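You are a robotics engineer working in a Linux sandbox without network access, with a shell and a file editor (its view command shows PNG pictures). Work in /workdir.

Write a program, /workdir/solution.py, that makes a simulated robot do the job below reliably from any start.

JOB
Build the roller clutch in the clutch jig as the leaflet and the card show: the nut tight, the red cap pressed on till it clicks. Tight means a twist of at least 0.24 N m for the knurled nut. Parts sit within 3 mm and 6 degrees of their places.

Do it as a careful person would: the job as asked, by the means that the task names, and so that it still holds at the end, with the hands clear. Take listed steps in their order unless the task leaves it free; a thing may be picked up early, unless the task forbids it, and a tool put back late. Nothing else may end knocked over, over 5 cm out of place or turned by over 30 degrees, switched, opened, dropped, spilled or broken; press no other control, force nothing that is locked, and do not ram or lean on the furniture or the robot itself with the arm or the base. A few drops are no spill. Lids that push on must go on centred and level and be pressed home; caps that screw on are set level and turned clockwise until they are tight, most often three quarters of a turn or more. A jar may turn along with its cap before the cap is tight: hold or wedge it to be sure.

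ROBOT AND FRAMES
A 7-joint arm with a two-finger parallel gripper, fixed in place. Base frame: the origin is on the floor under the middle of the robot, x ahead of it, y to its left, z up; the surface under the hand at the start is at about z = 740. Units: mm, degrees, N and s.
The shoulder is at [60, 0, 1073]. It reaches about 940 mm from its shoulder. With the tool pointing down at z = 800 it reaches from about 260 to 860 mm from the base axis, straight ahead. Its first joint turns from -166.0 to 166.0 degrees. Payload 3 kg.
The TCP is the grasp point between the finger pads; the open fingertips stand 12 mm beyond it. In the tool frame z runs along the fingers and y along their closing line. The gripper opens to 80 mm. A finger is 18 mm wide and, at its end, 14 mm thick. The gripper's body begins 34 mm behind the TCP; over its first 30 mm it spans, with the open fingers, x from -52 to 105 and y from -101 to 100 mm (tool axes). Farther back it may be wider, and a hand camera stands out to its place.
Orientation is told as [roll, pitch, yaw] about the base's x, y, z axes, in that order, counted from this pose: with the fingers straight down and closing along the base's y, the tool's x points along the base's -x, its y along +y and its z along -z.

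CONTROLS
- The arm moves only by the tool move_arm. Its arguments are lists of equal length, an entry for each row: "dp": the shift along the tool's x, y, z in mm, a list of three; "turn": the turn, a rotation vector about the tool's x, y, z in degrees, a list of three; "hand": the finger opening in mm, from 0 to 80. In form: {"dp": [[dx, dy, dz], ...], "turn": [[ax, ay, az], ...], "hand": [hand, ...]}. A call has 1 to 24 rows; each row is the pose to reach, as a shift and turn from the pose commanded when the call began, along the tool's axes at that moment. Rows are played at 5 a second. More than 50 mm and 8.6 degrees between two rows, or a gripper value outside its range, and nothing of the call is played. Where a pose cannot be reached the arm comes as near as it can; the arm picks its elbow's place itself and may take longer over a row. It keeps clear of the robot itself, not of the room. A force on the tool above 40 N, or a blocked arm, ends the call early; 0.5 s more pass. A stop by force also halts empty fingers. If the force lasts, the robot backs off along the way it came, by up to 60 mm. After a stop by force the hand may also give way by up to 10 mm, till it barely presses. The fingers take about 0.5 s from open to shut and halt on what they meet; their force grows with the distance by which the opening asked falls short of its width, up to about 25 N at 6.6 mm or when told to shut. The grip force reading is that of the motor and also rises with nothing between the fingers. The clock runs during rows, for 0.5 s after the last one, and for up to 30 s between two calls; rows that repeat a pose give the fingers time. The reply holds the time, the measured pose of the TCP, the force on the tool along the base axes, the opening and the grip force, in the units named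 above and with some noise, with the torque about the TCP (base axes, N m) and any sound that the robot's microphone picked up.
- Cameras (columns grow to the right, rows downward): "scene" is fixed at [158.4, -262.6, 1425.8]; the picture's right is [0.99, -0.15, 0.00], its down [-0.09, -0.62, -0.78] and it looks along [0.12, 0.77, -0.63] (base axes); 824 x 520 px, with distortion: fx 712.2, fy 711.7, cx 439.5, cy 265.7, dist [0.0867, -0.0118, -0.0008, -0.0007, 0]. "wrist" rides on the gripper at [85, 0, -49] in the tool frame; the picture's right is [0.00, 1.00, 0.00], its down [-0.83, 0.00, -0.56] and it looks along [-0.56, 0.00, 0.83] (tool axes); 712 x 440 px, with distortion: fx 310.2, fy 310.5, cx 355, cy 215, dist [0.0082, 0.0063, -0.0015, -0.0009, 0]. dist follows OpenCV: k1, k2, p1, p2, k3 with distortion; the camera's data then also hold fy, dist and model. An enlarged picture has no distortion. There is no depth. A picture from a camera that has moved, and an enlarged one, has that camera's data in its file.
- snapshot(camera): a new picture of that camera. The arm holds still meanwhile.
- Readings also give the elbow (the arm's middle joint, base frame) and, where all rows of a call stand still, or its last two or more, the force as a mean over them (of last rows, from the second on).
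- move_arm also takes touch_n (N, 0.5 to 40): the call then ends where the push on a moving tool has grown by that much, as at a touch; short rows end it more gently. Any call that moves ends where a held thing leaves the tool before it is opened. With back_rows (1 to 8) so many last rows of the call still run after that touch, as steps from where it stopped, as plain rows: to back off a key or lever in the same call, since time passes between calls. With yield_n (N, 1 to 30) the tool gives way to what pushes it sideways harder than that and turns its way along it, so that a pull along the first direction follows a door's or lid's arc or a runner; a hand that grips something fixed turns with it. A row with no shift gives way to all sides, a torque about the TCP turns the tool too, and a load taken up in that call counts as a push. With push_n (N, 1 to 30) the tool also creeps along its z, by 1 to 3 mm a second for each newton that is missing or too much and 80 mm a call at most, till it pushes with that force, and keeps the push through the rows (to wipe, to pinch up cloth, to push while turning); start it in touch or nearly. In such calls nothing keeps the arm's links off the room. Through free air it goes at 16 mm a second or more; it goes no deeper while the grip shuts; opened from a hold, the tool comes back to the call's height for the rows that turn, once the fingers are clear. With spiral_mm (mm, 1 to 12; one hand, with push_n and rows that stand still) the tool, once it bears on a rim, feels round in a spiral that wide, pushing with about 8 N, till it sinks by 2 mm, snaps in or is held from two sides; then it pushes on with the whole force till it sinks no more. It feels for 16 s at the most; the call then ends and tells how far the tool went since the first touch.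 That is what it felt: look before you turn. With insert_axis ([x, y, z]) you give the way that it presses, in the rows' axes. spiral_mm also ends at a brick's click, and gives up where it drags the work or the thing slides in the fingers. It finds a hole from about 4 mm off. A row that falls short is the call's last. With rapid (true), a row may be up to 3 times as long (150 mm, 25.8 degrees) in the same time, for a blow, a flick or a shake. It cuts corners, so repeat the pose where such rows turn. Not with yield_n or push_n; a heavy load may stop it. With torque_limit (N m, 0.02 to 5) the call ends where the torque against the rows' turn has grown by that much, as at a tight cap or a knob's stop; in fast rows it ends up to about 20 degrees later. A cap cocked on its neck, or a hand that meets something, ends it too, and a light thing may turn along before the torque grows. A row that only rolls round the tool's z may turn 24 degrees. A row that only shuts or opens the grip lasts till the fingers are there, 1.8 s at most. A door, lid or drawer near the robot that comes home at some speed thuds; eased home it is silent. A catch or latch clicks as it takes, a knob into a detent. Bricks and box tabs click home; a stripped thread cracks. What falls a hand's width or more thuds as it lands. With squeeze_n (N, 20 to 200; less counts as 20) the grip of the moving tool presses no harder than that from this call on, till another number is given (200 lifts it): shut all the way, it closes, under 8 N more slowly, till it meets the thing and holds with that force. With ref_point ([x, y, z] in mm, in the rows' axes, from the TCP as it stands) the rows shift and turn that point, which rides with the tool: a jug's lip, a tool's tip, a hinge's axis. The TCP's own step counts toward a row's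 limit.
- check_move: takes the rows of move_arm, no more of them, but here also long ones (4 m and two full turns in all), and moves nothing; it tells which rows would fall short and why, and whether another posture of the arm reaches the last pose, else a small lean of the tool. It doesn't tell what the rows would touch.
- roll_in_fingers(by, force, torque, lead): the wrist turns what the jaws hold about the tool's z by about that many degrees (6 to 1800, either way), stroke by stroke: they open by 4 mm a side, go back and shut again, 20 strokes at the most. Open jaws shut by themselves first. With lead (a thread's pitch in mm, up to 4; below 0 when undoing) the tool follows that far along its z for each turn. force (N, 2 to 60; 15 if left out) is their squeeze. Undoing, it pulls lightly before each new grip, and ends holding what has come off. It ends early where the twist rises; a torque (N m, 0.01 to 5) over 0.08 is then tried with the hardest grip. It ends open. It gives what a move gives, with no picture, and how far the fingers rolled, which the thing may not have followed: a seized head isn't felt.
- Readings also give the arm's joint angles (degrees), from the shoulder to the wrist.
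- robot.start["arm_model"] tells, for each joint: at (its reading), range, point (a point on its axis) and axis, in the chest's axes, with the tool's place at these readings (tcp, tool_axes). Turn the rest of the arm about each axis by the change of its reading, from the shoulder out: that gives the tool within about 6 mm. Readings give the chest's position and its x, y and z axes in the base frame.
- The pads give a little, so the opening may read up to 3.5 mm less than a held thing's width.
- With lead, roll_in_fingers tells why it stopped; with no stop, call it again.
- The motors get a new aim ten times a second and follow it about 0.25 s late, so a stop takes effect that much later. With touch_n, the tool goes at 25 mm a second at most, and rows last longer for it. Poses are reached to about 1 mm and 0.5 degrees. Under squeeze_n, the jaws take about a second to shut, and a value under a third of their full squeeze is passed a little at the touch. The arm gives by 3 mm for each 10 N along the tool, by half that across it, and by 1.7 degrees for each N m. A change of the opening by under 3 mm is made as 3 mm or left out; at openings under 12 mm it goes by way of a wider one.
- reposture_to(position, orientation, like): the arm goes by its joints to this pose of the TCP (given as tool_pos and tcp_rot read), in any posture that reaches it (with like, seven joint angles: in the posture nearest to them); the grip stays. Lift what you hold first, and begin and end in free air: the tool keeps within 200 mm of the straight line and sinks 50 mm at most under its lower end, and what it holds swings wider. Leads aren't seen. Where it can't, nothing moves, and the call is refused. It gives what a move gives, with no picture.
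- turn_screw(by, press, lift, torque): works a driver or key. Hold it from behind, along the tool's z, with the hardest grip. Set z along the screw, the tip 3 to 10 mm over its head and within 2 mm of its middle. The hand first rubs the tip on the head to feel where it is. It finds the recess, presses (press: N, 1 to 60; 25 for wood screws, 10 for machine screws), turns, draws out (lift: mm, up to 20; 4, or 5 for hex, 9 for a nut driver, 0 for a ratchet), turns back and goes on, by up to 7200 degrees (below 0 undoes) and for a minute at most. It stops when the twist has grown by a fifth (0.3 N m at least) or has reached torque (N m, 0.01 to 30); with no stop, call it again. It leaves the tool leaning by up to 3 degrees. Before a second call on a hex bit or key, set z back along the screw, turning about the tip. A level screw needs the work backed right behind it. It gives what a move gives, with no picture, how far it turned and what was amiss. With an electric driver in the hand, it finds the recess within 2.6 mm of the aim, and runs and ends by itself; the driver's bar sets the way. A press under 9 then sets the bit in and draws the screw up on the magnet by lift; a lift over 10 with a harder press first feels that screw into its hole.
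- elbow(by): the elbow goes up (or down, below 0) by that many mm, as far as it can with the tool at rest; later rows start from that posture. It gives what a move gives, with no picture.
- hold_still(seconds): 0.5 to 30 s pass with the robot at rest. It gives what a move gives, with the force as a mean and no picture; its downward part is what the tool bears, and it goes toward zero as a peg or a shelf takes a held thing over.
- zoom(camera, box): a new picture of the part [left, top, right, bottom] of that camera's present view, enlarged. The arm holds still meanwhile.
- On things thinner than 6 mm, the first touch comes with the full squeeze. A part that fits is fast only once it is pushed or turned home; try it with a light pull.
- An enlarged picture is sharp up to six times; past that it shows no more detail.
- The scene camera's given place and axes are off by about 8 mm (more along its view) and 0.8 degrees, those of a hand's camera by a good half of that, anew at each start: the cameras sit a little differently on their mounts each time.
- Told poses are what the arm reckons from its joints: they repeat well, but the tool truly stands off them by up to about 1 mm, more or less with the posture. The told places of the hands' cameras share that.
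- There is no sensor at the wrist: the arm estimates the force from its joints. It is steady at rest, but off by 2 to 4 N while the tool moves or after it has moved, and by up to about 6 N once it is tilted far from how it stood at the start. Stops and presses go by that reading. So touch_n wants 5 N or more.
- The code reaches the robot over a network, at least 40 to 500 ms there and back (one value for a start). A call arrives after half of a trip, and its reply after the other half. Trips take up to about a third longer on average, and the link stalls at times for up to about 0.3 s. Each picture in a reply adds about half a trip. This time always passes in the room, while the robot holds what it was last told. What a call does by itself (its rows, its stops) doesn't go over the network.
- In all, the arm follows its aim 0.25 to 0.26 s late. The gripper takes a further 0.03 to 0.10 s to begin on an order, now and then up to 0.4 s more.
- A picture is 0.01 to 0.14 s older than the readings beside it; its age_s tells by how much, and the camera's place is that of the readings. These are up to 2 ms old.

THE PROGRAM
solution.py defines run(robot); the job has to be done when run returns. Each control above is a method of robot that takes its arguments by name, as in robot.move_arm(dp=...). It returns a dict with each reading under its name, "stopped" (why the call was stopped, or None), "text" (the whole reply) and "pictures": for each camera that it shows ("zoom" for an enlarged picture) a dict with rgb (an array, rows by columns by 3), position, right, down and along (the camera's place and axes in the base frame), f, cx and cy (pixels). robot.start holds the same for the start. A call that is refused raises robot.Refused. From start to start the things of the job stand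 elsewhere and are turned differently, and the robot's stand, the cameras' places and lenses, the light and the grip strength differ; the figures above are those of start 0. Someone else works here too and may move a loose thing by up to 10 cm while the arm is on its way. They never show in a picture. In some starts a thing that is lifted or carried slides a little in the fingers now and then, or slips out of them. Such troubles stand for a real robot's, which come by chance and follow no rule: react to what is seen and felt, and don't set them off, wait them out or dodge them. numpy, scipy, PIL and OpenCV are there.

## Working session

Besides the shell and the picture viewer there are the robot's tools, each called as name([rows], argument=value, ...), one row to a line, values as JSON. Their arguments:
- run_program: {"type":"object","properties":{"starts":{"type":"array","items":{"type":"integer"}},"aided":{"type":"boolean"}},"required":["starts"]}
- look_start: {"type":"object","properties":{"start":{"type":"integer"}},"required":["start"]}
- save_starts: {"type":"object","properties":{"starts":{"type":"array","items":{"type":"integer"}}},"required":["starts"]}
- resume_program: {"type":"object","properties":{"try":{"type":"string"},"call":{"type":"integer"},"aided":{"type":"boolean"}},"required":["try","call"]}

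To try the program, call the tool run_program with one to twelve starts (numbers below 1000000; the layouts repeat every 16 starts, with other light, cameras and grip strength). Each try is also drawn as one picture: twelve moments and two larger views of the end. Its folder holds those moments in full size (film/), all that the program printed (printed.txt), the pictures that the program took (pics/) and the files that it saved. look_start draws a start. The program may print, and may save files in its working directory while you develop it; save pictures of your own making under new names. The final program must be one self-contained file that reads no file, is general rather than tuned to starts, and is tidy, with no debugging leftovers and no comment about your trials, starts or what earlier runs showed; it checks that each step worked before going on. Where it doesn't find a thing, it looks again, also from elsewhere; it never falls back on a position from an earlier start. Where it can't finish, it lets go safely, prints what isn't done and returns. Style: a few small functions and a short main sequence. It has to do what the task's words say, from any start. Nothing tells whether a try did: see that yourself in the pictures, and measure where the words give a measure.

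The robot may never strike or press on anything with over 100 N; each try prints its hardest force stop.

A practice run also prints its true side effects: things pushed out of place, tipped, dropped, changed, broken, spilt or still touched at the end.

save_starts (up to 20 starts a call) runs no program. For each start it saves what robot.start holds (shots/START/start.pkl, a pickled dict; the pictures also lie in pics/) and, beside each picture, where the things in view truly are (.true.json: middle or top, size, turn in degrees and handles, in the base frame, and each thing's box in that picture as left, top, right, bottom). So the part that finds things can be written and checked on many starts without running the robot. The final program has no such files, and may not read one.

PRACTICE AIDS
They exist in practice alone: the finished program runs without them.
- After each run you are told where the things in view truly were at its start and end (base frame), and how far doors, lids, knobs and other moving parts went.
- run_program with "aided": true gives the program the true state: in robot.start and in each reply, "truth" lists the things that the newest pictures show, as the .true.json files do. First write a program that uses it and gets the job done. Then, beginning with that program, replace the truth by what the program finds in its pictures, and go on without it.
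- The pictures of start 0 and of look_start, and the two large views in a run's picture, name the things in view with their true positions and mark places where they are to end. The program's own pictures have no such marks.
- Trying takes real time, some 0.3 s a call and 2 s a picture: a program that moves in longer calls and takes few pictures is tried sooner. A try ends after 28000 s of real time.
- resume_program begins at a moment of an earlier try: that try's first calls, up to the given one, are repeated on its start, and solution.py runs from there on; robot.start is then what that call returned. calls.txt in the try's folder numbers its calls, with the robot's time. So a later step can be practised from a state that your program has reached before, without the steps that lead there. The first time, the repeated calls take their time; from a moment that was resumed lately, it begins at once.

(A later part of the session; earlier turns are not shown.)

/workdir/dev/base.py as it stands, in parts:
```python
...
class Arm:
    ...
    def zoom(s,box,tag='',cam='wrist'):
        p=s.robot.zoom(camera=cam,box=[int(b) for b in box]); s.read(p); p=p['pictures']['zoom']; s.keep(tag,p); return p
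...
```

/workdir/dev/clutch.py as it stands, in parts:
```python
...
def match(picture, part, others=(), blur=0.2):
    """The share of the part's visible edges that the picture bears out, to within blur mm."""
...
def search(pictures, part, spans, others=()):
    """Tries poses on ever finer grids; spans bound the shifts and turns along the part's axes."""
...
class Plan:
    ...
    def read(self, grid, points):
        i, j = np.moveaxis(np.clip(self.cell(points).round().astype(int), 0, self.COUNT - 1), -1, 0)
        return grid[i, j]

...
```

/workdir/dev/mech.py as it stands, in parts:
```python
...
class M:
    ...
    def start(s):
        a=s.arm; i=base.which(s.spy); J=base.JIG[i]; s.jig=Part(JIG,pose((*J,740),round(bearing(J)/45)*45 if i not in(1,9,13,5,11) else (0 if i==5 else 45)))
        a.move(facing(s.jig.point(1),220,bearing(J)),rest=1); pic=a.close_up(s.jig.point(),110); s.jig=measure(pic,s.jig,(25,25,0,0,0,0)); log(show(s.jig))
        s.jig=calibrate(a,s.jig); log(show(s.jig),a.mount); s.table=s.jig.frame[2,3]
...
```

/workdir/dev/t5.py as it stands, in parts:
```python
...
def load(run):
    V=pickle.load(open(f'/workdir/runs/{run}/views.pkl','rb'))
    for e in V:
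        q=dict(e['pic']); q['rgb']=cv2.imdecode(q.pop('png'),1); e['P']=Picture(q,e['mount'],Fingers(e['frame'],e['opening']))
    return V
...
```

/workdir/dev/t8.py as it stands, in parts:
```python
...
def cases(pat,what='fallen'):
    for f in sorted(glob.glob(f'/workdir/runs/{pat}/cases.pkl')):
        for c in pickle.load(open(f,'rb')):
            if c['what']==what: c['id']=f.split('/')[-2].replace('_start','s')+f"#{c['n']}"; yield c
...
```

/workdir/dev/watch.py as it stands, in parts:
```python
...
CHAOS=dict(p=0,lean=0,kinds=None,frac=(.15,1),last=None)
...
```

```bash
cd /workdir; cat > solution.py <<'EOF'
import sys; sys.path.insert(0,'/workdir/dev')
from watch import run, CHAOS
CHAOS.update(always=dict(shaft=1.6,bush=1.8,drum=2.2,star=1.8,spring=1.8,roller=1.6,cover=2.0,nut=2.0,cap=2.2))
EOF
```

```text
(no output)
```

run_program(starts=[32,13,10,11], aided=true)

```text
start 32: the program ran to its end; ended at 851 s after 431 calls; force stops 0; side effects: none; picture: runs/028_start32/film.png
truly, at the start (base frame, mm): clutch shaft middle [298.0, 643.0, 780.0], turned -70.0 degrees; bronze bush middle [333.0, 444.0, 744.0], turned -131.0 degrees; clutch drum middle [83.0, 576.0, 755.0], turned 132.0 degrees; cam star middle [72.0, 732.0, 750.0], turned 7.0 degrees; rubber spring middle [373.0, 621.0, 750.0], turned 81.0 degrees; steel roller middle [360.0, 397.0, 750.0], turned -53.0 degrees; rubber spring middle [51.0, 445.0, 750.0], turned -104.0 degrees; steel roller middle [412.0, 373.0, 750.0], turned -90.0 degrees; rubber spring middle [336.0, 261.0, 750.0], turned -22.0 degrees; steel roller middle [397.0, 195.0, 750.0], turned -89.0 degrees; rubber spring middle [397.0, 243.0, 750.0], turned -163.0 degrees; steel roller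 middle [212.0, 370.0, 750.0], turned 84.0 degrees; clutch cover middle [474.0, 435.0, 746.0], turned 82.0 degrees; knurled nut middle [219.0, 427.0, 745.0], turned 121.0 degrees; thread cap middle [391.0, 539.0, 747.0], turned -135.0 degrees
truly, at the end (base frame, mm): clutch drum middle [267.0, 514.0, 788.0], turned 117.0 degrees; steel roller middle [243.0, 499.0, 788.0], turned 68.0 degrees; clutch cover middle [267.0, 514.0, 805.0], turned 115.0 degrees; knurled nut middle [267.0, 514.0, 817.0], turned 126.0 degrees; thread cap middle [266.0, 514.0, 832.0], turned -120.0 degrees; clutch leaflet middle [507.0, 720.0, 873.0], turned -49.0 degrees; clutch card middle [176.0, 831.0, 829.0], turned -45.0 degrees
The clutch is built: the nut is tight and the cap has clicked.

start 13: the program ran to its end; ended at 367 s after 244 calls; force stops 0; side effects: none; picture: runs/028_start13/film.png
truly, at the start (base frame, mm): clutch shaft middle [345.0, 543.0, 780.0], turned -56.0 degrees; bronze bush middle [6.0, 590.0, 744.0], turned 52.0 degrees; clutch drum middle [115.0, 688.0, 755.0], turned -91.0 degrees; cam star middle [225.0, 807.0, 750.0], turned -37.0 degrees; rubber spring middle [107.0, 485.0, 750.0], turned -123.0 degrees; steel roller middle [462.0, 591.0, 750.0], turned -96.0 degrees; rubber spring middle [86.0, 561.0, 750.0], turned -19.0 degrees; steel roller middle [143.0, 557.0, 750.0], turned -178.0 degrees; rubber spring middle [445.0, 538.0, 750.0], turned 60.0 degrees; steel roller middle [291.0, 651.0, 750.0], turned -72.0 degrees; rubber spring middle [498.0, 463.0, 750.0], turned 89.0 degrees; steel roller middle [244.0, 666.0, 750.0], turned 156.0 degrees; clutch cover middle [361.0, 332.0, 746.0], turned 12.0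 degrees; knurled nut middle [533.0, 581.0, 745.0], turned 60.0 degrees; thread cap middle [189.0, 441.0, 747.0], turned 48.0 degrees
truly, at the end (base frame, mm): clutch shaft middle [266.0, 585.0, 790.0], turned -45.0 degrees; bronze bush middle [265.0, 585.0, 774.0], turned 7.0 degrees; clutch drum middle [265.0, 585.0, 788.0], turned -106.0 degrees; cam star middle [231.0, 771.0, 750.0], turned -53.0 degrees; rubber spring middle [107.0, 485.0, 750.0], turned -123.0 degrees; steel roller middle [462.0, 591.0, 750.0], turned -96.0 degrees; rubber spring middle [86.0, 561.0, 750.0], turned -19.0 degrees; steel roller middle [143.0, 557.0, 750.0], turned -178.0 degrees; rubber spring middle [445.0, 538.0, 750.0], turned 60.0 degrees; steel roller middle [291.0, 651.0, 750.0], turned -72.0 degrees; rubber spring middle [498.0, 463.0, 750.0], turned 89.0 degrees; steel roller middle [244.0, 666.0, 750.0], turned 156.0 degrees; clutch cover middle [361.0, 332.0, 746.0], turned 12.0 degrees; thread cap middle [189.0, 441.0, 747.0], turned 48.0 degrees; clutch card middle [156.0, 978.0, 829.0], turned -48.0 degrees; clutch leaflet middle [542.0, 770.0, 873.0], turned -43.0 degrees
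event: the cam star slipped out of the fingers
Not done: a place is out of reach. Not built in: cam star, rubber spring, rubber spring, rubber spring, rubber spring, steel roller, steel roller, steel roller, steel roller, clutch cover, knurled nut, thread cap.

start 10: the program ran to its end; ended at 713 s after 397 calls; force stops 0; side effects: none; picture: runs/028_start10/film.png
truly, at the start (base frame, mm): clutch shaft middle [234.0, 563.0, 780.0], turned 50.0 degrees; bronze bush middle [87.0, 471.0, 744.0], turned -4.0 degrees; clutch drum middle [238.0, 769.0, 755.0], turned 31.0 degrees; cam star middle [97.0, 583.0, 750.0], turned -146.0 degrees; rubber spring middle [503.0, 567.0, 750.0], turned 156.0 degrees; steel roller middle [493.0, 402.0, 750.0], turned -93.0 degrees; rubber spring middle [452.0, 521.0, 750.0], turned -127.0 degrees; steel roller middle [403.0, 479.0, 750.0], turned -159.0 degrees; rubber spring middle [145.0, 526.0, 750.0], turned -15.0 degrees; steel roller middle [283.0, 371.0, 750.0], turned 45.0 degrees; rubber spring middle [531.0, 330.0, 750.0], turned 169.0 degrees; steel roller middle [429.0, 419.0, 750.0], turned 127.0 degrees; clutch cover middle [220.0, 414.0, 746.0], turned -93.0 degrees; knurled nut middle [450.0, 305.0, 745.0], turned -19.0 degrees; thread cap middle [570.0, 450.0, 747.0], turned -29.0 degrees
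truly, at the end (base frame, mm): clutch drum middle [337.0, 513.0, 788.0], turned -45.0 degrees; cam star middle [337.0, 514.0, 789.0], turned 134.0 degrees; rubber spring middle [323.0, 489.0, 788.0], turned 170.0 degrees; steel roller middle [353.0, 491.0, 788.0], turned 170.0 degrees; steel roller middle [313.0, 499.0, 788.0], turned 96.0 degrees; clutch cover middle [337.0, 514.0, 805.0], turned -109.0 degrees; knurled nut middle [337.0, 514.0, 817.0], turned -18.0 degrees; thread cap middle [337.0, 514.0, 831.0], turned -15.0 degrees; clutch leaflet middle [549.0, 706.0, 873.0], turned -47.0 degrees
The clutch is built: the nut is tight and the cap has clicked.

start 11: the program ran to its end; ended at 814 s after 470 calls; force stops 0; side effects: none; picture: runs/028_start11/film.png
truly, at the start (base frame, mm): clutch shaft middle [328.0, 695.0, 780.0], turned 13.0 degrees; bronze bush middle [50.0, 710.0, 744.0], turned 72.0 degrees; clutch drum middle [169.0, 780.0, 755.0], turned 32.0 degrees; cam star middle [191.0, 378.0, 750.0], turned 133.0 degrees; rubber spring middle [95.0, 540.0, 750.0], turned -22.0 degrees; steel roller middle [395.0, 582.0, 750.0], turned -120.0 degrees; rubber spring middle [432.0, 445.0, 750.0], turned 38.0 degrees; steel roller middle [399.0, 509.0, 750.0], turned 133.0 degrees; rubber spring middle [311.0, 636.0, 750.0], turned -143.0 degrees; steel roller middle [381.0, 622.0, 750.0], turned 169.0 degrees; rubber spring middle [442.0, 331.0, 750.0], turned 120.0 degrees; steel roller middle [504.0, 508.0, 750.0], turned -134.0 degrees; clutch cover middle [183.0, 600.0, 746.0], turned -66.0 degrees; knurled nut middle [161.0, 467.0, 745.0], turned 134.0 degrees; thread cap middle [533.0, 406.0, 747.0],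 turned -135.0 degrees; grey lead middle [-46.0, 855.0, 743.0]
truly, at the end (base frame, mm): clutch drum middle [302.0, 550.0, 788.0], turned -29.0 degrees; clutch cover middle [302.0, 550.0, 805.0], turned -82.0 degrees; knurled nut middle [302.0, 549.0, 817.0], turned 105.0 degrees; thread cap middle [302.0, 549.0, 831.0], turned -121.0 degrees; clutch leaflet middle [518.0, 768.0, 873.0], turned -44.0 degrees
event: the steel roller slipped out of the fingers
The clutch is built: the nut is tight and the cap has clicked.
```

```bash
cd /workdir; python3 - <<'EOF'
import re,glob
for f in sorted(glob.glob('runs/028_start*/log.txt')):
    L=open(f).read().split('\n'); out=[]
    for i,l in enumerate(L):
        if l.startswith('LOWER'):
            j=[k for k in range(i) if L[k].startswith('INHAND')][-1]; name=re.match(r'INHAND \S+ \w+ (\w+)',L[j]).group(1)
            n=sum("'touch_n': 10" in x for x in L[j:i]); ins=[x for x in L[i:] if x.startswith('INSPECT')][:1]
            out.append(f"{name}:{n}{'' if 'True' in l else 'F'}{'' if ins and 'True' in ins[0] else '!'}")
    print(f.split('/')[1],*out)
EOF
n=$(grep -n "TAKE True cam star" runs/028_start13/log.txt | head -1 | cut -d: -f1); tail -n +$n runs/028_start13/log.txt | grep -v "^  #\|measure" | cut -c1-200 | head -40; tail -n 45 runs/028_start13/log.txt | grep -c "fall short"
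```

```text
028_start10 shaft:4 bush:0 drum:4 star:0 spring:0 spring:0 spring:0 spring:0 roller:0 roller:0 roller:0 roller:2 cover:0 nut:0 cap:3
028_start11 shaft:1 bush:0 drum:0 star:12 spring:0 spring:0 spring:0 spring:1 roller:1 roller:0 roller:0 roller:0 cover:0 nut:1 cap:4
028_start13 shaft:18F shaft:0 bush:0 drum:1
028_start32 shaft:2 bush:1 drum:2 star:8 spring:0 spring:0 spring:0 spring:0 roller:0 roller:0 roller:0 roller:0 cover:4 nut:1 cap:5
TAKE True cam star [225.01 807.09 740.34] ypr [-36.97  -0.     0.  ] s0.75 held cam star [-7.66 -0.   25.98] ypr [-180.   24. -180.] s0.00
EASIEST [263.51 587.24 829.39] twist 64 lean 24 room [ 11.45 128.7  173.23] strain 1.3 cost 65.0
RELEASE 90
EVENT Dropped the cam star slipped out of the fingers
IDENT [234.87 776.59 740.58] 19.3 None
IDENT [ 18.87 914.59 740.58] 51.8 None
IDENT [-189.13  790.59  740.58] 7.4 None
IDENT [-223.13  822.59  740.58] 7.5 None
IDENT [-233.13  814.59  740.58] 6.8 None
IDENT [-257.13  854.59  740.58] 7.2 None
IDENT [-265.13  846.59  740.58] 6.8 None
EASIEST [168.86 756.02 905.38] twist 116 lean 24 room [ 50.    32.25 114.01] strain 2.3 cost 18.0
EASIEST [234.87 776.59 865.08] twist 180 lean 0 room [ 50.    42.43 105.83] strain 36.6 cost 13.5
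EASIEST [234.87 776.59 865.08] twist 90 lean 0 room [ 50.    42.52 105.92] strain 34.8 cost 0.0
FALLEN cam star [234.87 776.59 750.08] 36 [0.] cpu 25 (np.float64(0.69), 1)
LOCATE [231.4 770.5 750.1] tilt 0 s0.69 | T [231.0, 771.0, 750.0] y-53.0 t0 z[740.0, 759.0]
EVENT OutOfReach a place is out of reach
WALL 498 {'move_arm': 235, 'snapshot': 10, 'zoom': 90, 'check_move': 77}
31
```

```bash
cd /workdir; tail -n 46 runs/028_start13/log.txt | cut -c1-230 | head -16; n=$(grep -n "LOWER False" runs/028_start13/log.txt | head -1 | cut -d: -f1); sed -n "$((n-42)),$((n))p" runs/028_start13/log.txt | grep "touch_n\|CHAOS\|INHAND" | sed 's/.*-> //; s/Tz.*//' | cut -c1-150
```

```text
  #205 check_move {'n': 9, 'd': [46.8, 0.2, 64.8], 'h': 80.0} would fall short: row 3, 4, 5, 6, 7, 8, 9 (row 3: the arm is stretched; short by 8.0 mm and 19.0 degrees; another posture of the arm reaches the last pose)
  #206 check_move {'n': 9, 'd': [46.8, 0.2, 64.8], 'h': 80.0} would fall short: row 3, 4, 5, 6, 7 (row 3: the arm is stretched; short by 4.0 mm and 8.0 degrees; another posture of the arm reaches the last pose)
  #207 check_move {'n': 9, 'd': [46.8, 0.2, 64.8], 'h': 80.0} would fall short: row 4, 5, 6 (row 4: the arm is stretched; short by 6.0 mm and 12.0 degrees; another posture of the arm reaches the last pose)
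  #208 check_move {'n': 9, 'd': [46.8, 0.2, 64.8], 'h': 80.0} would fall short: row 6 (row 6: the arm is stretched; short by 10.0 mm and 16.0 degrees; another posture of the arm reaches the last pose)
  #209 check_move {'n': 9, 'd': [46.8, 0.2, 64.8], 'h': 80.0} every row is in reach
EASIEST [234.87 776.59 865.08] twist 180 lean 0 room [ 50.    42.43 105.83] strain 36.6 cost 13.5
  #210 t326.4 move_a {'n': 19, 'd': [46.8, 0.2, 64.8], 'h': 80.0} -> [234.4, 776.7, 865.3] [-0.1, 0.1, -102.8] F [-0.3, 0.7, 0.0] Tz -0.01 op 80.0 0.1 j3 40.9  
  #211 zoom {'camera': 'wrist', 'box': [160, 55, 552, 297]} 
  #212 check_move {'n': 9, 'd': [0.0, 0.1, 0.1], 'h': 80.0} every row is in reach
EASIEST [234.87 776.59 865.08] twist 90 lean 0 room [ 50.    42.52 105.92] strain 34.8 cost 0.0
  #213 t332.2 move_a {'n': 20, 'd': [0.1, 0.1, -135.0], 'h': 80.0} -> [234.7, 775.6, 999.3] [-0.1, -0.3, 167.2] F [0.0, 0.0, 0.2] Tz 0.05 op 80.0 0.0 j3 -0.2  
  #214 t333.9 move_a {'n': 5, 'd': [-0.0, 0.0, 135.1], 'h': 80.0} -> [235.3, 776.7, 864.7] [0.0, -0.3, 167.3] F [0.0, -0.5, 0.3] Tz -0.05 op 80.0 0.3 j3 -0.1  
  #215 zoom {'camera': 'wrist', 'box': [158, 54, 552, 298]} 
FALLEN cam star [234.87 776.59 750.08] 36 [0.] cpu 25 (np.float64(0.69), 1)
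LOCATE [231.4 770.5 750.1] tilt 0 s0.69 | T [231.0, 771.0, 750.0] y-53.0 t0 z[740.0, 759.0]
  #216 check_move {'n': 9, 'd': [-3.7, 8.6, 98.3], 'h': 80.0} would fall short: row 2, 3, 4, 5, 6, 7, 8, 9 (row 2: joint 4 at its end (1 is at the shoulder); short by 3.0 mm and 14.0 degrees; another posture of the arm reaches the
INHAND None clutch shaft [0. 0. 0.] ypr [-0.  0.  0.] s0.00 | T [267.0, 584.0, 821.0] y-45.0 t0 z[780.0, 861.0]
CHAOS off [-1.29 -0.94  0.  ]
[266.4, 584.0, 814.6] [-0.2, -0.2, 44.9] F [0.7, 0.1, -1.5] 
[266.7, 583.9, 814.5] [-0.2, -0.2, 44.9] F [0.3, -0.1, -1.4] 
[265.9, 583.2, 814.5] [-0.2, 0.0, 44.9] F [0.3, 0.3, -2.1] 
[267.0, 584.9, 814.2] [-0.2, 0.0, 44.9] F [-0.9, 0.1, -2.9] 
[265.6, 583.8, 814.3] [-0.2, 0.0, 44.9] F [0.2, 1.0, -2.2] 
[266.8, 585.4, 813.7] [-0.2, 0.0, 44.9] F [0.6, 0.0, -2.3] 
[265.9, 584.9, 813.5] [-0.1, 0.0, 44.9] F [0.5, -0.2, -2.5] 
[267.6, 583.0, 815.2] [-0.4, 0.0, 44.9] F [-0.1, 0.5, -3.1] 
[266.6, 582.6, 815.5] [-0.2, 0.2, 44.8] F [-0.3, 1.8, -0.9] 
[267.6, 583.4, 815.6] [0.1, -0.1, 44.8] F [-0.4, 0.5, -2.3] 
[265.6, 581.8, 815.5] [0.1, -0.1, 44.8] F [1.0, -1.6, -2.2] 
[268.1, 584.5, 815.5] [0.1, -0.1, 44.8] F [-0.6, -0.2, -2.5] 
[265.0, 583.2, 813.2] [0.1, -0.1, 44.8] F [0.2, -0.9, 0.7] 
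[267.6, 586.2, 812.6] [0.1, -0.1, 44.8] F [0.1, 0.0, -1.5] 
[264.4, 583.6, 812.9] [0.0, 0.1, 44.9] F [1.1, 0.3, -2.4] 
[267.7, 586.6, 812.2] [0.1, 0.0, 44.9] F [0.0, 0.1, -1.7] 
[264.7, 584.3, 812.6] [-0.1, 0.0, 44.9] F [1.2, -1.6, -0.5] 
[266.6, 585.9, 811.8] [-0.1, -0.1, 44.9] F [2.9, -2.7, -2.8] 
[265.4, 585.4, 812.1] [-0.4, 0.2, 44.9] F [1.9, -2.6, -1.4] 
```

```bash
cd /workdir; tail -n 30 runs/028_start13/log.txt | sed "s/check_move {'n': 9, 'd'://; s/, 'h': 80.0} would fall short//; s/(1 is at the shoulder)//; s/posture of the arm reaches the last pose/POST/" | cut -c1-170; grep -B6 "TAKE True cam star" runs/028_start13/log.txt | head -3 | cut -c1-200;  grep -B14 "TAKE True cam star" runs/028_start13/log.txt | grep "EASIEST\|check_m" | cut -c1-200
```

```text
  #217  [-0.2, 8.4, 98.3]: row 3, 4, 5, 6, 7, 8, 9 (row 3: joint 4 at its end ; short by 4.0 mm and 6.0 degrees; another POST)
  #218  [-3.7, 8.6, 98.3]: row 2, 3, 4, 5, 6, 7, 8, 9 (row 2: joint 4 at its end ; short by 2.0 mm and 3.0 degrees; another POST)
  #219  [-4.5, 9.5, 97.6]: row 2, 3, 4, 5, 6, 7, 8, 9 (row 2: joint 4 at its end ; short by 3.0 mm and 6.0 degrees; another POST)
  #220  [-2.9, 7.7, 99.3]: row 2, 3, 4, 5, 6, 7, 8, 9 (row 2: joint 4 at its end ; short by 3.0 mm and 8.0 degrees; another POST)
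  #221  [-5.2, 10.4, 97.0]: row 2, 3, 4, 5, 6, 7, 8, 9 (row 2: joint 4 at its end ; short by 3.0 mm and 7.0 degrees; another POST)
  #222  [-2.9, 7.7, 99.3]: row 3, 4, 5, 6, 7, 8, 9 (row 3: joint 4 at its end ; short by 3.0 mm and 6.0 degrees; another POST)
  #223  [-1.1, 7.6, 99.3]: row 3, 4, 5, 6, 7, 8, 9 (row 3: joint 4 at its end ; short by 3.0 mm and 5.0 degrees; another POST)
  #224  [-2.1, 6.7, 100.4]: row 6, 7, 8, 9 (row 6: joint 4 at its end ; short by 3.0 mm and 16.0 degrees; another POST)
  #225  [-2.1, 6.7, 100.4]: row 6, 7, 8, 9 (row 6: joint 4 at its end ; short by 3.0 mm and 5.0 degrees; another POST)
  #226  [-2.1, 6.7, 100.4]: row 6, 7, 8, 9 (row 6: joint 4 at its end ; short by 3.0 mm and 6.0 degrees; another POST)
  #227  [-3.0, 5.9, 99.3]: row 9 (row 9: the arm is stretched; short by 75.0 mm and 1.0 degrees; no clear posture reaches the last pose from here; it does with the tool t
  #228  [-1.3, 5.8, 99.3]: row 6, 7, 8, 9 (row 6: the arm is stretched; short by 3.0 mm and 15.0 degrees; no clear posture reaches the last pose from here; it does with t
  #229  [-1.3, 5.8, 99.3]: row 8, 9 (row 8: the arm is stretched; short by 1.0 mm and 6.0 degrees; no clear posture reaches the last pose from here; it does with the tool
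  #230  [-4.0, 5.1, 98.3]: row 6, 7, 8, 9 (row 6: the arm is stretched; short by 2.0 mm and 5.0 degrees; no clear posture reaches the last pose from here; it does with th
  #231  [-0.5, 4.9, 98.3]: row 4, 5, 6, 7, 8, 9 (row 4: the arm is stretched; short by 2.0 mm and 18.0 degrees; no clear posture reaches the last pose from here; it does 
  #232  [-0.5, 4.9, 98.3]: row 5, 6, 7, 8, 9 (row 5: the arm is stretched; short by 1.0 mm and 5.0 degrees; no clear posture reaches the last pose from here; it does with
  #233  [-4.8, 4.4, 97.6]: row 5, 6, 7, 8, 9 (row 5: the arm is stretched; short by 2.0 mm and 7.0 degrees; no clear posture reaches the last pose from here)
  #234  [-0.2, 8.4, 98.3]: row 3, 4, 5, 6, 7, 8 (row 3: the arm is stretched; short by 1.0 mm and 17.0 degrees; another POST)
  #235  [0.7, 9.1, 97.6]: row 2, 3, 4, 5, 6, 7, 8, 9 (row 2: the arm is stretched; short by 2.0 mm and 7.0 degrees; another POST)
  #236  [0.3, 4.0, 97.6]: row 3, 4, 5, 6, 7, 8, 9 (row 3: the arm is stretched; short by 2.0 mm and 14.0 degrees; no clear posture reaches the last pose from here)
  #237  [1.5, 9.8, 97.0]: row 2, 3, 4, 5, 6, 7, 8, 9 (row 2: the arm is stretched; short by 0.0 mm and 17.0 degrees; another POST)
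  #238  [-1.1, 7.6, 99.3]: row 7, 8 (row 7: joint 7 at its end ; short by 0.0 mm and 28.0 degrees; another POST)
  #239  [-5.7, 3.6, 97.0]: row 4, 5, 6, 7, 8, 9 (row 4: the arm is stretched; short by 1.0 mm and 6.0 degrees; no clear posture reaches the last pose from here)
  #240  [-2.1, 6.7, 100.4]: row 6, 7, 8, 9 (row 6: joint 4 at its end ; short by 3.0 mm and 24.0 degrees; another POST)
  #241  [1.0, 3.1, 97.0]: row 3, 4, 5, 6, 7, 8, 9 (row 3: the arm is stretched; short by 2.0 mm and 19.0 degrees; no clear posture reaches the last pose from here)
  #242  [-3.0, 5.9, 99.3]: row 2, 3, 4, 5, 6, 7, 8, 9 (row 2: joint 4 at its end ; short by 3.0 mm and 21.0 degrees; no clear posture reaches the last pose from here; it 
  #243  [-4.0, 5.1, 98.3]: row 2, 3, 4, 5, 6, 7, 8, 9 (row 2: joint 4 at its end ; short by 3.0 mm and 28.0 degrees; no clear posture reaches the last pose from here; it 
EVENT OutOfReach a place is out of reach
  #244 t366.8 move_a {'n': 4, 'd': [-0.1, -0.0, -95.0], 'h': 80.0} -> [235.3, 777.3, 959.6] [0.0, -0.3, 167.3] F [-1.0, -0.8, 0.0] Tz -0.05 op 80.0 0.0 j3 0.1  
WALL 498 {'move_arm': 235, 'snapshot': 10, 'zoom': 90, 'check_move': 77}
  #184 zoom {'camera': 'wrist', 'box': [194, 196, 515, 394]} 
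      measure cam star [225.09 807.14 740.58] ypr [-37.16  -0.     0.  ] s0.64
      measure cam star [225.08 807.2  740.58] ypr [-36.32  -0.     0.  ] s0.36
EASIEST [223.67 802.7  767.46] twist 155 lean 24 room [47.04 18.11 44.7 ] strain 3.1 cost 11.6
```

```bash
cd /workdir; for s in 10 13; do f=runs/028_start$s/log.txt; [ $s = 13 ] && f=runs/027_start29/log.txt; n=$(grep -n "roll_i" $f | tail -1 | cut -d: -f1); sed -n "$((n)),$((n+11))p" $f | sed "s/{'mean force[^}]*}//; s/the commanded pose now lies.*//" | cut -c1-600; echo; done
```

```text
WALL 1031 {'move_arm': 512, 'snapshot': 8, 'zoom': 135, 'check_move': 33, 'roll_in_fingers': 261}

WALL 956 {'move_arm': 409, 'snapshot': 9, 'zoom': 146, 'reposture_to': 2, 'check_move': 32, 'roll_in_fingers': 251}
```

```bash
cd /workdir; for f in runs/028_start10/log.txt runs/027_start29/log.txt; do n=$(grep -n " roll_i " $f | tail -1 | cut -d: -f1); sed -n "$((n)),$((n+10))p" $f | sed "s/{'mean force[^}]*}//; s/the commanded pose now lies.*//; s/move_a//" | cut -c1-520; echo; done
```

```text
  #353 t631.3 roll_i {'by': 360, 'force': 15, 'torque': 0.3, 'lead': 1.75} -> [337.1, 514.2, 827.3] [0.2, 0.0, 178.4] F [1.3, 0.7, -0.9] Tz 0.08 op 48.8 0.0 j3 34.3 the twist at the wrist rose to the torque asked for 
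  #354 t634.0  {'n': 10, 'd': [0.1, -0.2, 0.6], 'h': 47.0} -> [337.1, 514.5, 827.0] [0.2, -0.2, 151.6] F [-0.5, 0.3, 0.3] Tz 0.09 op 48.8 0.0 j3 29.8  
  #355 t635.3  {'n': 2, 'd': [0.0, 0.0, 0.0], 'h': 0.0} -> [337.1, 514.5, 827.0] [0.2, -0.2, 151.6] F [-0.5, 0.3, 0.3] Tz 0.1 op 30.8 20.6 j3 29.8  
  #356 t642.2  {'n': 20, 'd': [-0.0, 0.0, 0.0], 'h': 0.0, 'torque_limit': 0.36} -> [337.6, 514.6, 827.0] [-0.1, 0.1, 113.4] F [-1.3, -0.6, -0.6] Tz 0.11 op 30.9 20.9 j3 22.8 stopped in row 20: the torque grew by the amount asked; the commanded pose is now the measured one {'stopped in row 20': 'the torque grew by the amount asked; the commanded pose is now the measured one'}
  #357 t643.5  {'n': 2, 'd': [0.0, 0.0, 0.0], 'h': 47.0} -> [337.6, 514.6, 827.0] [-0.1, 0.1, 113.4] F [-1.2, -0.6, -0.6] Tz 0.14 op 46.9 0.0 j3 22.8  
  #358 t646.2  {'n': 10, 'd': [0.1, -0.1, 0.3], 'h': 47.0} -> [337.6, 514.5, 826.5] [-0.2, 0.4, 151.6] F [0.4, -1.0, 0.5] Tz 0.11 op 46.9 0.0 j3 29.7  
  #359 t648.0  {'n': 2, 'd': [-0.0, 0.0, 0.0], 'h': 0.0} -> [337.5, 514.3, 826.6] [-0.2, 0.4, 151.6] F [0.3, -1.0, 0.5] Tz 0.11 op 30.8 20.7 j3 29.7  
  #360 t653.9  {'n': 20, 'd': [0.0, 0.0, 0.0], 'h': 0.0, 'torque_limit': 0.36} -> [337.5, 514.8, 826.5] [-0.2, 0.2, 112.1] F [-0.5, -0.5, -0.2] Tz 0.3 op 31.0 21.0 j3 22.8  
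  #361 t655.1  {'n': 2, 'd': [0.0, -0.0, 0.0], 'h': 47.0} -> [337.5, 514.8, 826.5] [-0.2, 0.2, 111.6] F [-0.8, -0.9, -0.4] Tz 0.02 op 46.9 0.0 j3 22.7  
  #362 t657.8  {'n': 10, 'd': [-0.0, 0.2, -0.1], 'h': 47.0} -> [337.4, 514.5, 826.6] [-0.2, -0.1, 152.0] F [-1.2, 0.3, 0.4] Tz 0.03 op 46.9 0.0 j3 30.4  
  #363 t659.1  {'n': 2, 'd': [-0.0, 0.0, 0.0], 'h': 0.0} -> [337.3, 514.4, 826.6] [-0.2, -0.1, 151.9] F [-1.4, 0.0, 0.5] Tz 0.03 op 31.0 20.7 j3 30.4  

  #319 t586.6 roll_i {'by': 360, 'force': 15, 'torque': 0.3, 'lead': 1.75} -> [266.7, 584.9, 827.3] [0.0, -0.2, 152.2] F [0.9, -2.2, 1.3] Tz 0.07 op 47.8 0.1 j3 29.5 the twist at the wrist rose to the torque asked for 
  #320 t589.2  {'n': 10, 'd': [0.1, 0.3, 0.7], 'h': 47.0} -> [266.9, 584.6, 825.9] [0.0, -0.2, 160.4] F [1.0, -2.0, 1.0] Tz 0.09 op 47.8 0.0 j3 30.9  
  #321 t590.4  {'n': 2, 'd': [-0.0, -0.0, 0.0], 'h': 0.0} -> [266.9, 584.7, 826.1] [0.0, -0.2, 160.4] F [0.9, -1.9, 1.6] Tz 0.08 op 30.8 41.0 j3 30.9  
  #322 t592.2  {'n': 20, 'd': [-0.0, -0.0, 0.0], 'h': 0.0, 'torque_limit': 0.36} -> [266.5, 585.0, 826.1] [0.0, -0.2, 151.9] F [0.5, 0.2, 1.0] Tz 0.08 op 30.5 41.1 j3 29.5 stopped in row 6: the torque grew by the amount asked; the commanded pose is now the measured one {'stopped in row 6': 'the torque grew by the amount asked; the commanded pose is now the measured one'}
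  #323 t593.5  {'n': 2, 'd': [-0.0, -0.0, 0.0], 'h': 47.0} -> [266.5, 585.0, 826.1] [0.0, -0.2, 151.9] F [0.8, 0.4, 1.0] Tz 0.09 op 47.5 0.0 j3 29.5  
  #324 t596.1  {'n': 10, 'd': [-0.2, 0.1, -0.7], 'h': 47.0} -> [266.3, 585.0, 826.9] [0.1, -0.2, 160.7] F [2.6, -0.6, 0.4] Tz 0.07 op 47.5 0.1 j3 31.2  
  #325 t597.3  {'n': 2, 'd': [-0.0, 0.0, 0.0], 'h': 0.0} -> [266.3, 585.0, 827.0] [0.1, -0.2, 160.7] F [2.4, -0.3, 0.5] Tz 0.06 op 30.8 40.7 j3 31.2  
  #326 t599.2  {'n': 20, 'd': [-0.0, 0.0, 0.0], 'h': 0.0, 'torque_limit': 0.36} -> [266.1, 585.2, 827.0] [0.0, -0.3, 151.5] F [1.3, -2.0, 0.2] Tz 0.08 op 30.5 41.0 j3 29.6 stopped in row 7: the torque grew by the amount asked; the commanded pose is now the measured one {'stopped in row 7': 'the torque grew by the amount asked; the commanded pose is now the measured one'}
  #327 t600.4  {'n': 2, 'd': [-0.0, 0.0, 0.0], 'h': 47.0} -> [266.1, 585.3, 827.0] [0.0, -0.3, 151.5] F [1.3, -1.7, 0.3] Tz 0.03 op 47.5 0.0 j3 29.6  
  #328 t601.5  {'n': 2, 'd': [0.2, 0.1, -41.3], 'h': 47.0} -> [266.0, 584.7, 868.2] [-0.1, -0.2, 160.5] F [1.6, -0.8, -0.3] Tz 0.02 op 47.5 0.0 j3 34.0  
  #329 t602.7  {'n': 2, 'd': [-0.0, 0.0, 0.0], 'h': 80.0} -> [266.2, 584.9, 868.4] [-0.1, -0.2, 160.5] F [1.3, -1.2, -0.4] Tz 0.02 op 79.9 0.0 j3 34.0  
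```

```bash
cd /workdir; grep " roll_i " runs/028_start10/log.txt | cut -c1-230; python3 - <<'EOF'
import pickle
c=pickle.load(open('/workdir/runs/028_start10/cases.pkl','rb'))[-1]
print([t for t in c['truth'] if 'nut' in t['name']])
EOF
cat > solution.py <<'EOF'
import numpy as np
def run(robot):
    op=[47.0]
    def turn(deg,step=2,**k):
        n=max(1,int(abs(deg)/step)); return robot.move_arm(dp=[[0,0,0]]*n,turn=[[0,0,deg*(i+1)/n] for i in range(n)],hand=[op[0]]*n,**k)
    def grip(v): op[0]=v; return robot.move_arm(dp=[[0,0,0]]*2,turn=[[0,0,0]]*2,hand=[v]*2)
    def nut():
        r=robot.zoom(camera='wrist',box=[250,200,460,400]); t=[t for t in r['truth'] if 'nut' in t['name']]; return t and (t[0]['yaw'],t[0]['centre'][2])
    print(robot.start['tool_pos'],robot.start['tcp_rot'],robot.start['opening'],nut())
    turn(-40,8)
    print('free',[turn(8)['wrist_torque'][2] for _ in range(5)]); print('back',turn(-40,8)['wrist_torque'][2])
    for s in range(10):
        g=grip(0); T=[turn(8)['wrist_torque'][2] for _ in range(5)]; o=grip(47)
        print('grip',g['grasp_force'],g['wrist_torque'][2],T,'open',o['wrist_torque'][2],nut()); turn(-40,8)
EOF
```

```text
  #335 t482.7 roll_i {'by': 360, 'force': 15, 'torque': 0.3, 'lead': 1.75} -> [337.6, 513.8, 835.7] [0.2, 0.0, -28.7] F [-0.3, -0.4, -0.2] Tz -0.03 op 48.3 0.1 j3 -11.2  {'mean force': [-0.39, -0.41, -0.23], 'fingers rolled': 360.
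  #338 t508.2 roll_i {'by': 360, 'force': 15, 'torque': 0.3, 'lead': 1.75} -> [337.5, 514.0, 834.1] [-0.1, 0.2, -28.3] F [1.0, -0.6, 0.1] Tz -0.05 op 48.3 0.2 j3 -4.6  {'mean force': [0.73, -0.59, 0.23], 'fingers rolled': 360.0, '
  #341 t533.9 roll_i {'by': 360, 'force': 15, 'torque': 0.3, 'lead': 1.75} -> [337.0, 514.5, 833.1] [-0.3, 0.3, -28.5] F [-0.1, -0.1, 0.0] Tz 0.06 op 48.3 0.1 j3 -4.7  {'mean force': [-0.09, 0.18, 0.12], 'fingers rolled': 360.0, '
  #344 t559.5 roll_i {'by': 360, 'force': 15, 'torque': 0.3, 'lead': 1.75} -> [337.6, 514.5, 830.8] [-0.4, -0.3, -28.9] F [-0.7, 0.3, -1.8] Tz 0.05 op 48.3 0.0 j3 -5.6  {'mean force': [-0.85, 0.34, -1.44], 'fingers rolled': 360.0,
  #347 t584.9 roll_i {'by': 360, 'force': 15, 'torque': 0.3, 'lead': 1.75} -> [337.5, 514.4, 829.6] [0.0, 0.0, -27.9] F [0.4, 0.8, -0.5] Tz 0.01 op 48.1 0.1 j3 -14.6  {'mean force': [0.23, 0.85, -0.48], 'fingers rolled': 360.0, 's
  #350 t610.8 roll_i {'by': 360, 'force': 15, 'torque': 0.3, 'lead': 1.75} -> [337.4, 514.8, 827.8] [-0.1, 0.0, -28.5] F [-0.2, 0.0, 0.1] Tz 0.08 op 48.1 0.1 j3 -5.7  {'mean force': [-0.22, 0.16, 0.17], 'fingers rolled': 360.0, 's
  #353 t631.3 roll_i {'by': 360, 'force': 15, 'torque': 0.3, 'lead': 1.75} -> [337.1, 514.2, 827.3] [0.2, 0.0, 178.4] F [1.3, 0.7, -0.9] Tz 0.08 op 48.8 0.0 j3 34.3 the twist at the wrist rose to the torque asked for {'mean force'
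[{'name': 'knurled nut', 'centre': [337.0, 514.0, 817.0], 'size': [32.0, 32.0, 11.0], 'yaw': -18.0, 'tilt': 0, 'foot_top_z': [812.0, 823.0]}]
```

resume_program(try="runs/028_start10", call=352, aided=true)

```text
start 10: the program ran to its end; ended at 749 s after 98 calls; force stops 0; side effects: none; picture: runs/029_start10/film.png
truly, at the start (base frame, mm): clutch shaft middle [234.0, 563.0, 780.0], turned 50.0 degrees; bronze bush middle [87.0, 471.0, 744.0], turned -4.0 degrees; clutch drum middle [238.0, 769.0, 755.0], turned 31.0 degrees; cam star middle [97.0, 583.0, 750.0], turned -146.0 degrees; rubber spring middle [503.0, 567.0, 750.0], turned 156.0 degrees; steel roller middle [493.0, 402.0, 750.0], turned -93.0 degrees; rubber spring middle [452.0, 521.0, 750.0], turned -127.0 degrees; steel roller middle [403.0, 479.0, 750.0], turned -159.0 degrees; rubber spring middle [145.0, 526.0, 750.0], turned -15.0 degrees; steel roller middle [283.0, 371.0, 750.0], turned 45.0 degrees; rubber spring middle [531.0, 330.0, 750.0], turned 169.0 degrees; steel roller middle [429.0, 419.0, 750.0], turned 127.0 degrees; clutch cover middle [220.0, 414.0, 746.0], turned -93.0 degrees; knurled nut middle [450.0, 305.0, 745.0], turned -19.0 degrees; thread cap middle [570.0, 450.0, 747.0], turned -29.0 degrees
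truly, at the end (base frame, mm): clutch shaft middle [337.0, 514.0, 790.0], turned 43.0 degrees; clutch drum middle [337.0, 514.0, 788.0], turned -46.0 degrees; clutch cover middle [337.0, 514.0, 805.0], turned -111.0 degrees; knurled nut middle [337.0, 514.0, 817.0], turned -22.0 degrees; thread cap middle [570.0, 450.0, 747.0], turned -29.0 degrees; clutch leaflet middle [549.0, 706.0, 873.0], turned -47.0 degrees
[337.0, 513.4, 827.0] [-0.2, 0.2, 151.6] 48.1 (-5.0, 817.0)
free [-0.13, -0.11, 0.02, 0.01, 0.02]
back 0.01
grip 20.9 -0.01 [0.08, 0.28, 0.14, 0.11, -0.02] open 0.03 (-17.0, 817.0)
grip 21.2 -0.08 [-0.1, 0.29, 0.27, 0.2, -0.09] open -0.12 (-17.0, 817.0)
grip 21.6 0.14 [0.17, 0.44, 0.28, 0.02, 0.01] open -0.03 (-18.0, 817.0)
grip 21.1 0.08 [0.25, 0.31, 0.24, 0.18, 0.22] open 0.1 (-19.0, 817.0)
grip 20.8 0.03 [0.01, 0.3, 0.31, 0.09, 0.09] open 0.01 (-19.0, 817.0)
grip 21.1 0.02 [0.28, 0.21, 0.31, 0.12, 0.17] open 0.04 (-20.0, 817.0)
grip 21.4 -0.03 [0.12, 0.17, 0.29, 0.17, 0.02] open -0.07 (-20.0, 817.0)
grip 20.9 -0.03 [-0.01, 0.0, 0.35, 0.23, 0.02] open -0.04 (-21.0, 817.0)
grip 21.4 -0.08 [0.02, -0.11, 0.16, 0.22, 0.1] open -0.02 (-21.0, 817.0)
grip 20.8 0.05 [0.13, 0.01, 0.27, 0.25, 0.12] open -0.06 (-22.0, 817.0)
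```

```bash
cd /workdir; cat > solution.py <<'EOF'
import numpy as np
def run(robot):
    op=[47.0]
    def turn(deg,step=2,**k):
        n=max(1,int(abs(deg)/step)); return robot.move_arm(dp=[[0,0,0]]*n,turn=[[0,0,deg*(i+1)/n] for i in range(n)],hand=[op[0]]*n,**k)
    def grip(v): op[0]=v; return robot.move_arm(dp=[[0,0,0]]*2,turn=[[0,0,0]]*2,hand=[v]*2)
    def nut():
        r=robot.zoom(camera='wrist',box=[200,150,510,420]); T={t['name'].split()[-1]:t['yaw'] for t in r['truth'] if 'yaw' in t}; return '%s/%s'%(int(T.get('nut',999)),int(T.get('shaft',999)))
    turn(-40,8); grip(0); turn(-16,4)
    for s in range(2):
        out=[]
        for _ in range(22 if s==0 else 15):
            r=turn(2); out.append(f"{r['tcp_rot'][2]:.0f}:{r['wrist_torque'][2]:.2f} o{r['opening']} {nut()}")
        print(' | '.join(out)); grip(47); turn(-30,8); grip(0)
    for s in range(2):
        out=[]
        for _ in range(12):
            r=turn(-2); out.append(f"{r['tcp_rot'][2]:.0f}:{r['wrist_torque'][2]:.2f} {nut()}")
        print('undo',' | '.join(out))
EOF
```

```text
(no output)
```

resume_program(try="runs/028_start10", call=352, aided=true)

```text
start 10: the program ran to its end; ended at 700 s after 131 calls; force stops 0; side effects: clutch nut is still touched; picture: runs/030_start10/film.png
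truly, at the start (base frame, mm): clutch shaft middle [234.0, 563.0, 780.0], turned 50.0 degrees; bronze bush middle [87.0, 471.0, 744.0], turned -4.0 degrees; clutch drum middle [238.0, 769.0, 755.0], turned 31.0 degrees; cam star middle [97.0, 583.0, 750.0], turned -146.0 degrees; rubber spring middle [503.0, 567.0, 750.0], turned 156.0 degrees; steel roller middle [493.0, 402.0, 750.0], turned -93.0 degrees; rubber spring middle [452.0, 521.0, 750.0], turned -127.0 degrees; steel roller middle [403.0, 479.0, 750.0], turned -159.0 degrees; rubber spring middle [145.0, 526.0, 750.0], turned -15.0 degrees; steel roller middle [283.0, 371.0, 750.0], turned 45.0 degrees; rubber spring middle [531.0, 330.0, 750.0], turned 169.0 degrees; steel roller middle [429.0, 419.0, 750.0], turned 127.0 degrees; clutch cover middle [220.0, 414.0, 746.0], turned -93.0 degrees; knurled nut middle [450.0, 305.0, 745.0], turned -19.0 degrees; thread cap middle [570.0, 450.0, 747.0], turned -29.0 degrees
truly, at the end (base frame, mm): clutch shaft middle [337.0, 514.0, 790.0], turned 47.0 degrees; clutch drum middle [337.0, 513.0, 788.0], turned -42.0 degrees; clutch cover middle [337.0, 514.0, 805.0], turned -105.0 degrees; knurled nut middle [337.0, 514.0, 817.0], turned -13.0 degrees; thread cap middle [570.0, 450.0, 747.0], turned -29.0 degrees; clutch leaflet middle [549.0, 706.0, 873.0], turned -47.0 degrees
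-154:0.06 o30.6 9/46 | -156:0.01 o30.6 7/46 | -158:-0.01 o30.6 5/46 | -160:0.07 o30.6 3/46 | -162:0.00 o30.6 1/45 | -164:0.01 o30.6 -1/44 | -166:0.07 o30.6 -3/43 | -168:0.00 o30.6 -5/43 | -170:0.10 o30.6 -6/43 | -172:0.08 o30.6 -8/43 | -174:0.33 o30.6 -9/43 | -176:0.21 o30.6 -11/43 | -178:0.26 o30.6 -13/43 | -180:0.49 o30.6 -14/43 | 178:0.42 o30.6 -16/43 | 176:0.30 o30.6 -17/43 | 174:0.18 o30.9 -17/43 | 172:0.22 o31.0 -18/43 | 170:0.19 o31.2 -18/43 | 168:0.13 o31.3 -18/43 | 166:0.30 o31.3 -18/43 | 164:0.25 o31.5 -18/43
-168:0.10 o31.5 -18/43 | -170:0.12 o31.5 -18/43 | -172:0.18 o31.3 -18/43 | -174:0.02 o31.3 -18/43 | -176:0.07 o31.2 -18/43 | -178:-0.04 o31.0 -18/43 | 180:-0.06 o30.8 -18/43 | 178:0.10 o30.8 -18/43 | 176:0.20 o30.8 -19/43 | 174:0.31 o30.8 -19/43 | 172:0.31 o30.9 -19/43 | 170:0.38 o31.0 -19/43 | 168:0.42 o31.2 -19/43 | 166:0.31 o31.3 -20/43 | 164:0.38 o31.3 -20/43
undo -164:0.06 -18/45 | -162:-0.06 -16/47 | -161:-0.09 -16/47 | -159:-0.10 -16/47 | -157:-0.13 -16/47 | -154:-0.02 -16/47 | -153:-0.04 -16/47 | -151:-0.19 -16/47 | -149:-0.20 -15/47 | -147:-0.27 -15/47 | -145:-0.45 -15/47 | -143:-0.32 -14/47
undo -141:-0.23 -14/47 | -139:-0.14 -14/47 | -137:-0.14 -14/47 | -135:-0.22 -13/47 | -133:-0.15 -13/47 | -131:-0.11 -13/47 | -128:-0.13 -13/47 | -126:-0.04 -13/47 | -125:-0.06 -13/47 | -122:0.06 -13/47 | -120:-0.05 -13/47 | -119:-0.07 -13/47
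```

```bash
cd /workdir; for f in runs/02[3-8]_start*/log.txt; do python3 - $f <<'EOF'
import sys,re
L=[l for l in open(sys.argv[1]) if 'torque_limit' in l]; R=[l for l in open(sys.argv[1]) if ' roll_i ' in l]
if L: print(sys.argv[1].split('/')[1],'grip',re.search(r'op \S+ (\S+)',L[0]).group(1),'rolls',len(R),'strokes',[ (re.search(r'stopped in row (\d+): the torque',l) or [0,'-'])[1] for l in L], end=' ; ')
EOF
done
```

```text
023_start6 grip 44.2 rolls 7 strokes ['3', '2'] ; 023_start7 grip 21.5 rolls 7 strokes ['3', '12'] ; 023_start8 grip 34.7 rolls 7 strokes ['9', '8'] ; 023_start9 grip 24.8 rolls 7 strokes ['8', '3'] ; 025_start11 grip 42.4 rolls 7 strokes ['11', '12'] ; 025_start15 grip 27.4 rolls 7 strokes ['9', '9'] ; 026_start10 grip 19.7 rolls 7 strokes ['8', '9'] ; 026_start11 grip 43.0 rolls 7 strokes ['4', '5'] ; 026_start13 grip 21.7 rolls 7 strokes ['7', '7'] ; 026_start14 grip 41.3 rolls 7 strokes ['3', '8'] ; 027_start25 grip 35.7 rolls 7 strokes ['6', '8'] ; 027_start26 grip 21.6 rolls 7 strokes ['5', '-', '-', '20'] ; 027_start27 grip 34.8 rolls 7 strokes ['7', '6'] ; 027_start28 grip 42.0 rolls 7 strokes ['11', '3'] ; 027_start29 grip 41.1 rolls 7 strokes ['6', '7'] ; 027_start37 grip 34.3 rolls 7 strokes ['5', '6'] ; 027_start39 grip 41.5 rolls 7 strokes ['3', '3'] ; 028_start10 grip 20.9 rolls 7 strokes ['20', '-', '5'] ; 028_start11 grip 43.2 rolls 7 strokes ['4', '5'] ; 028_start32 grip 39.2 rolls 7 strokes ['3', '4'] ; 
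```

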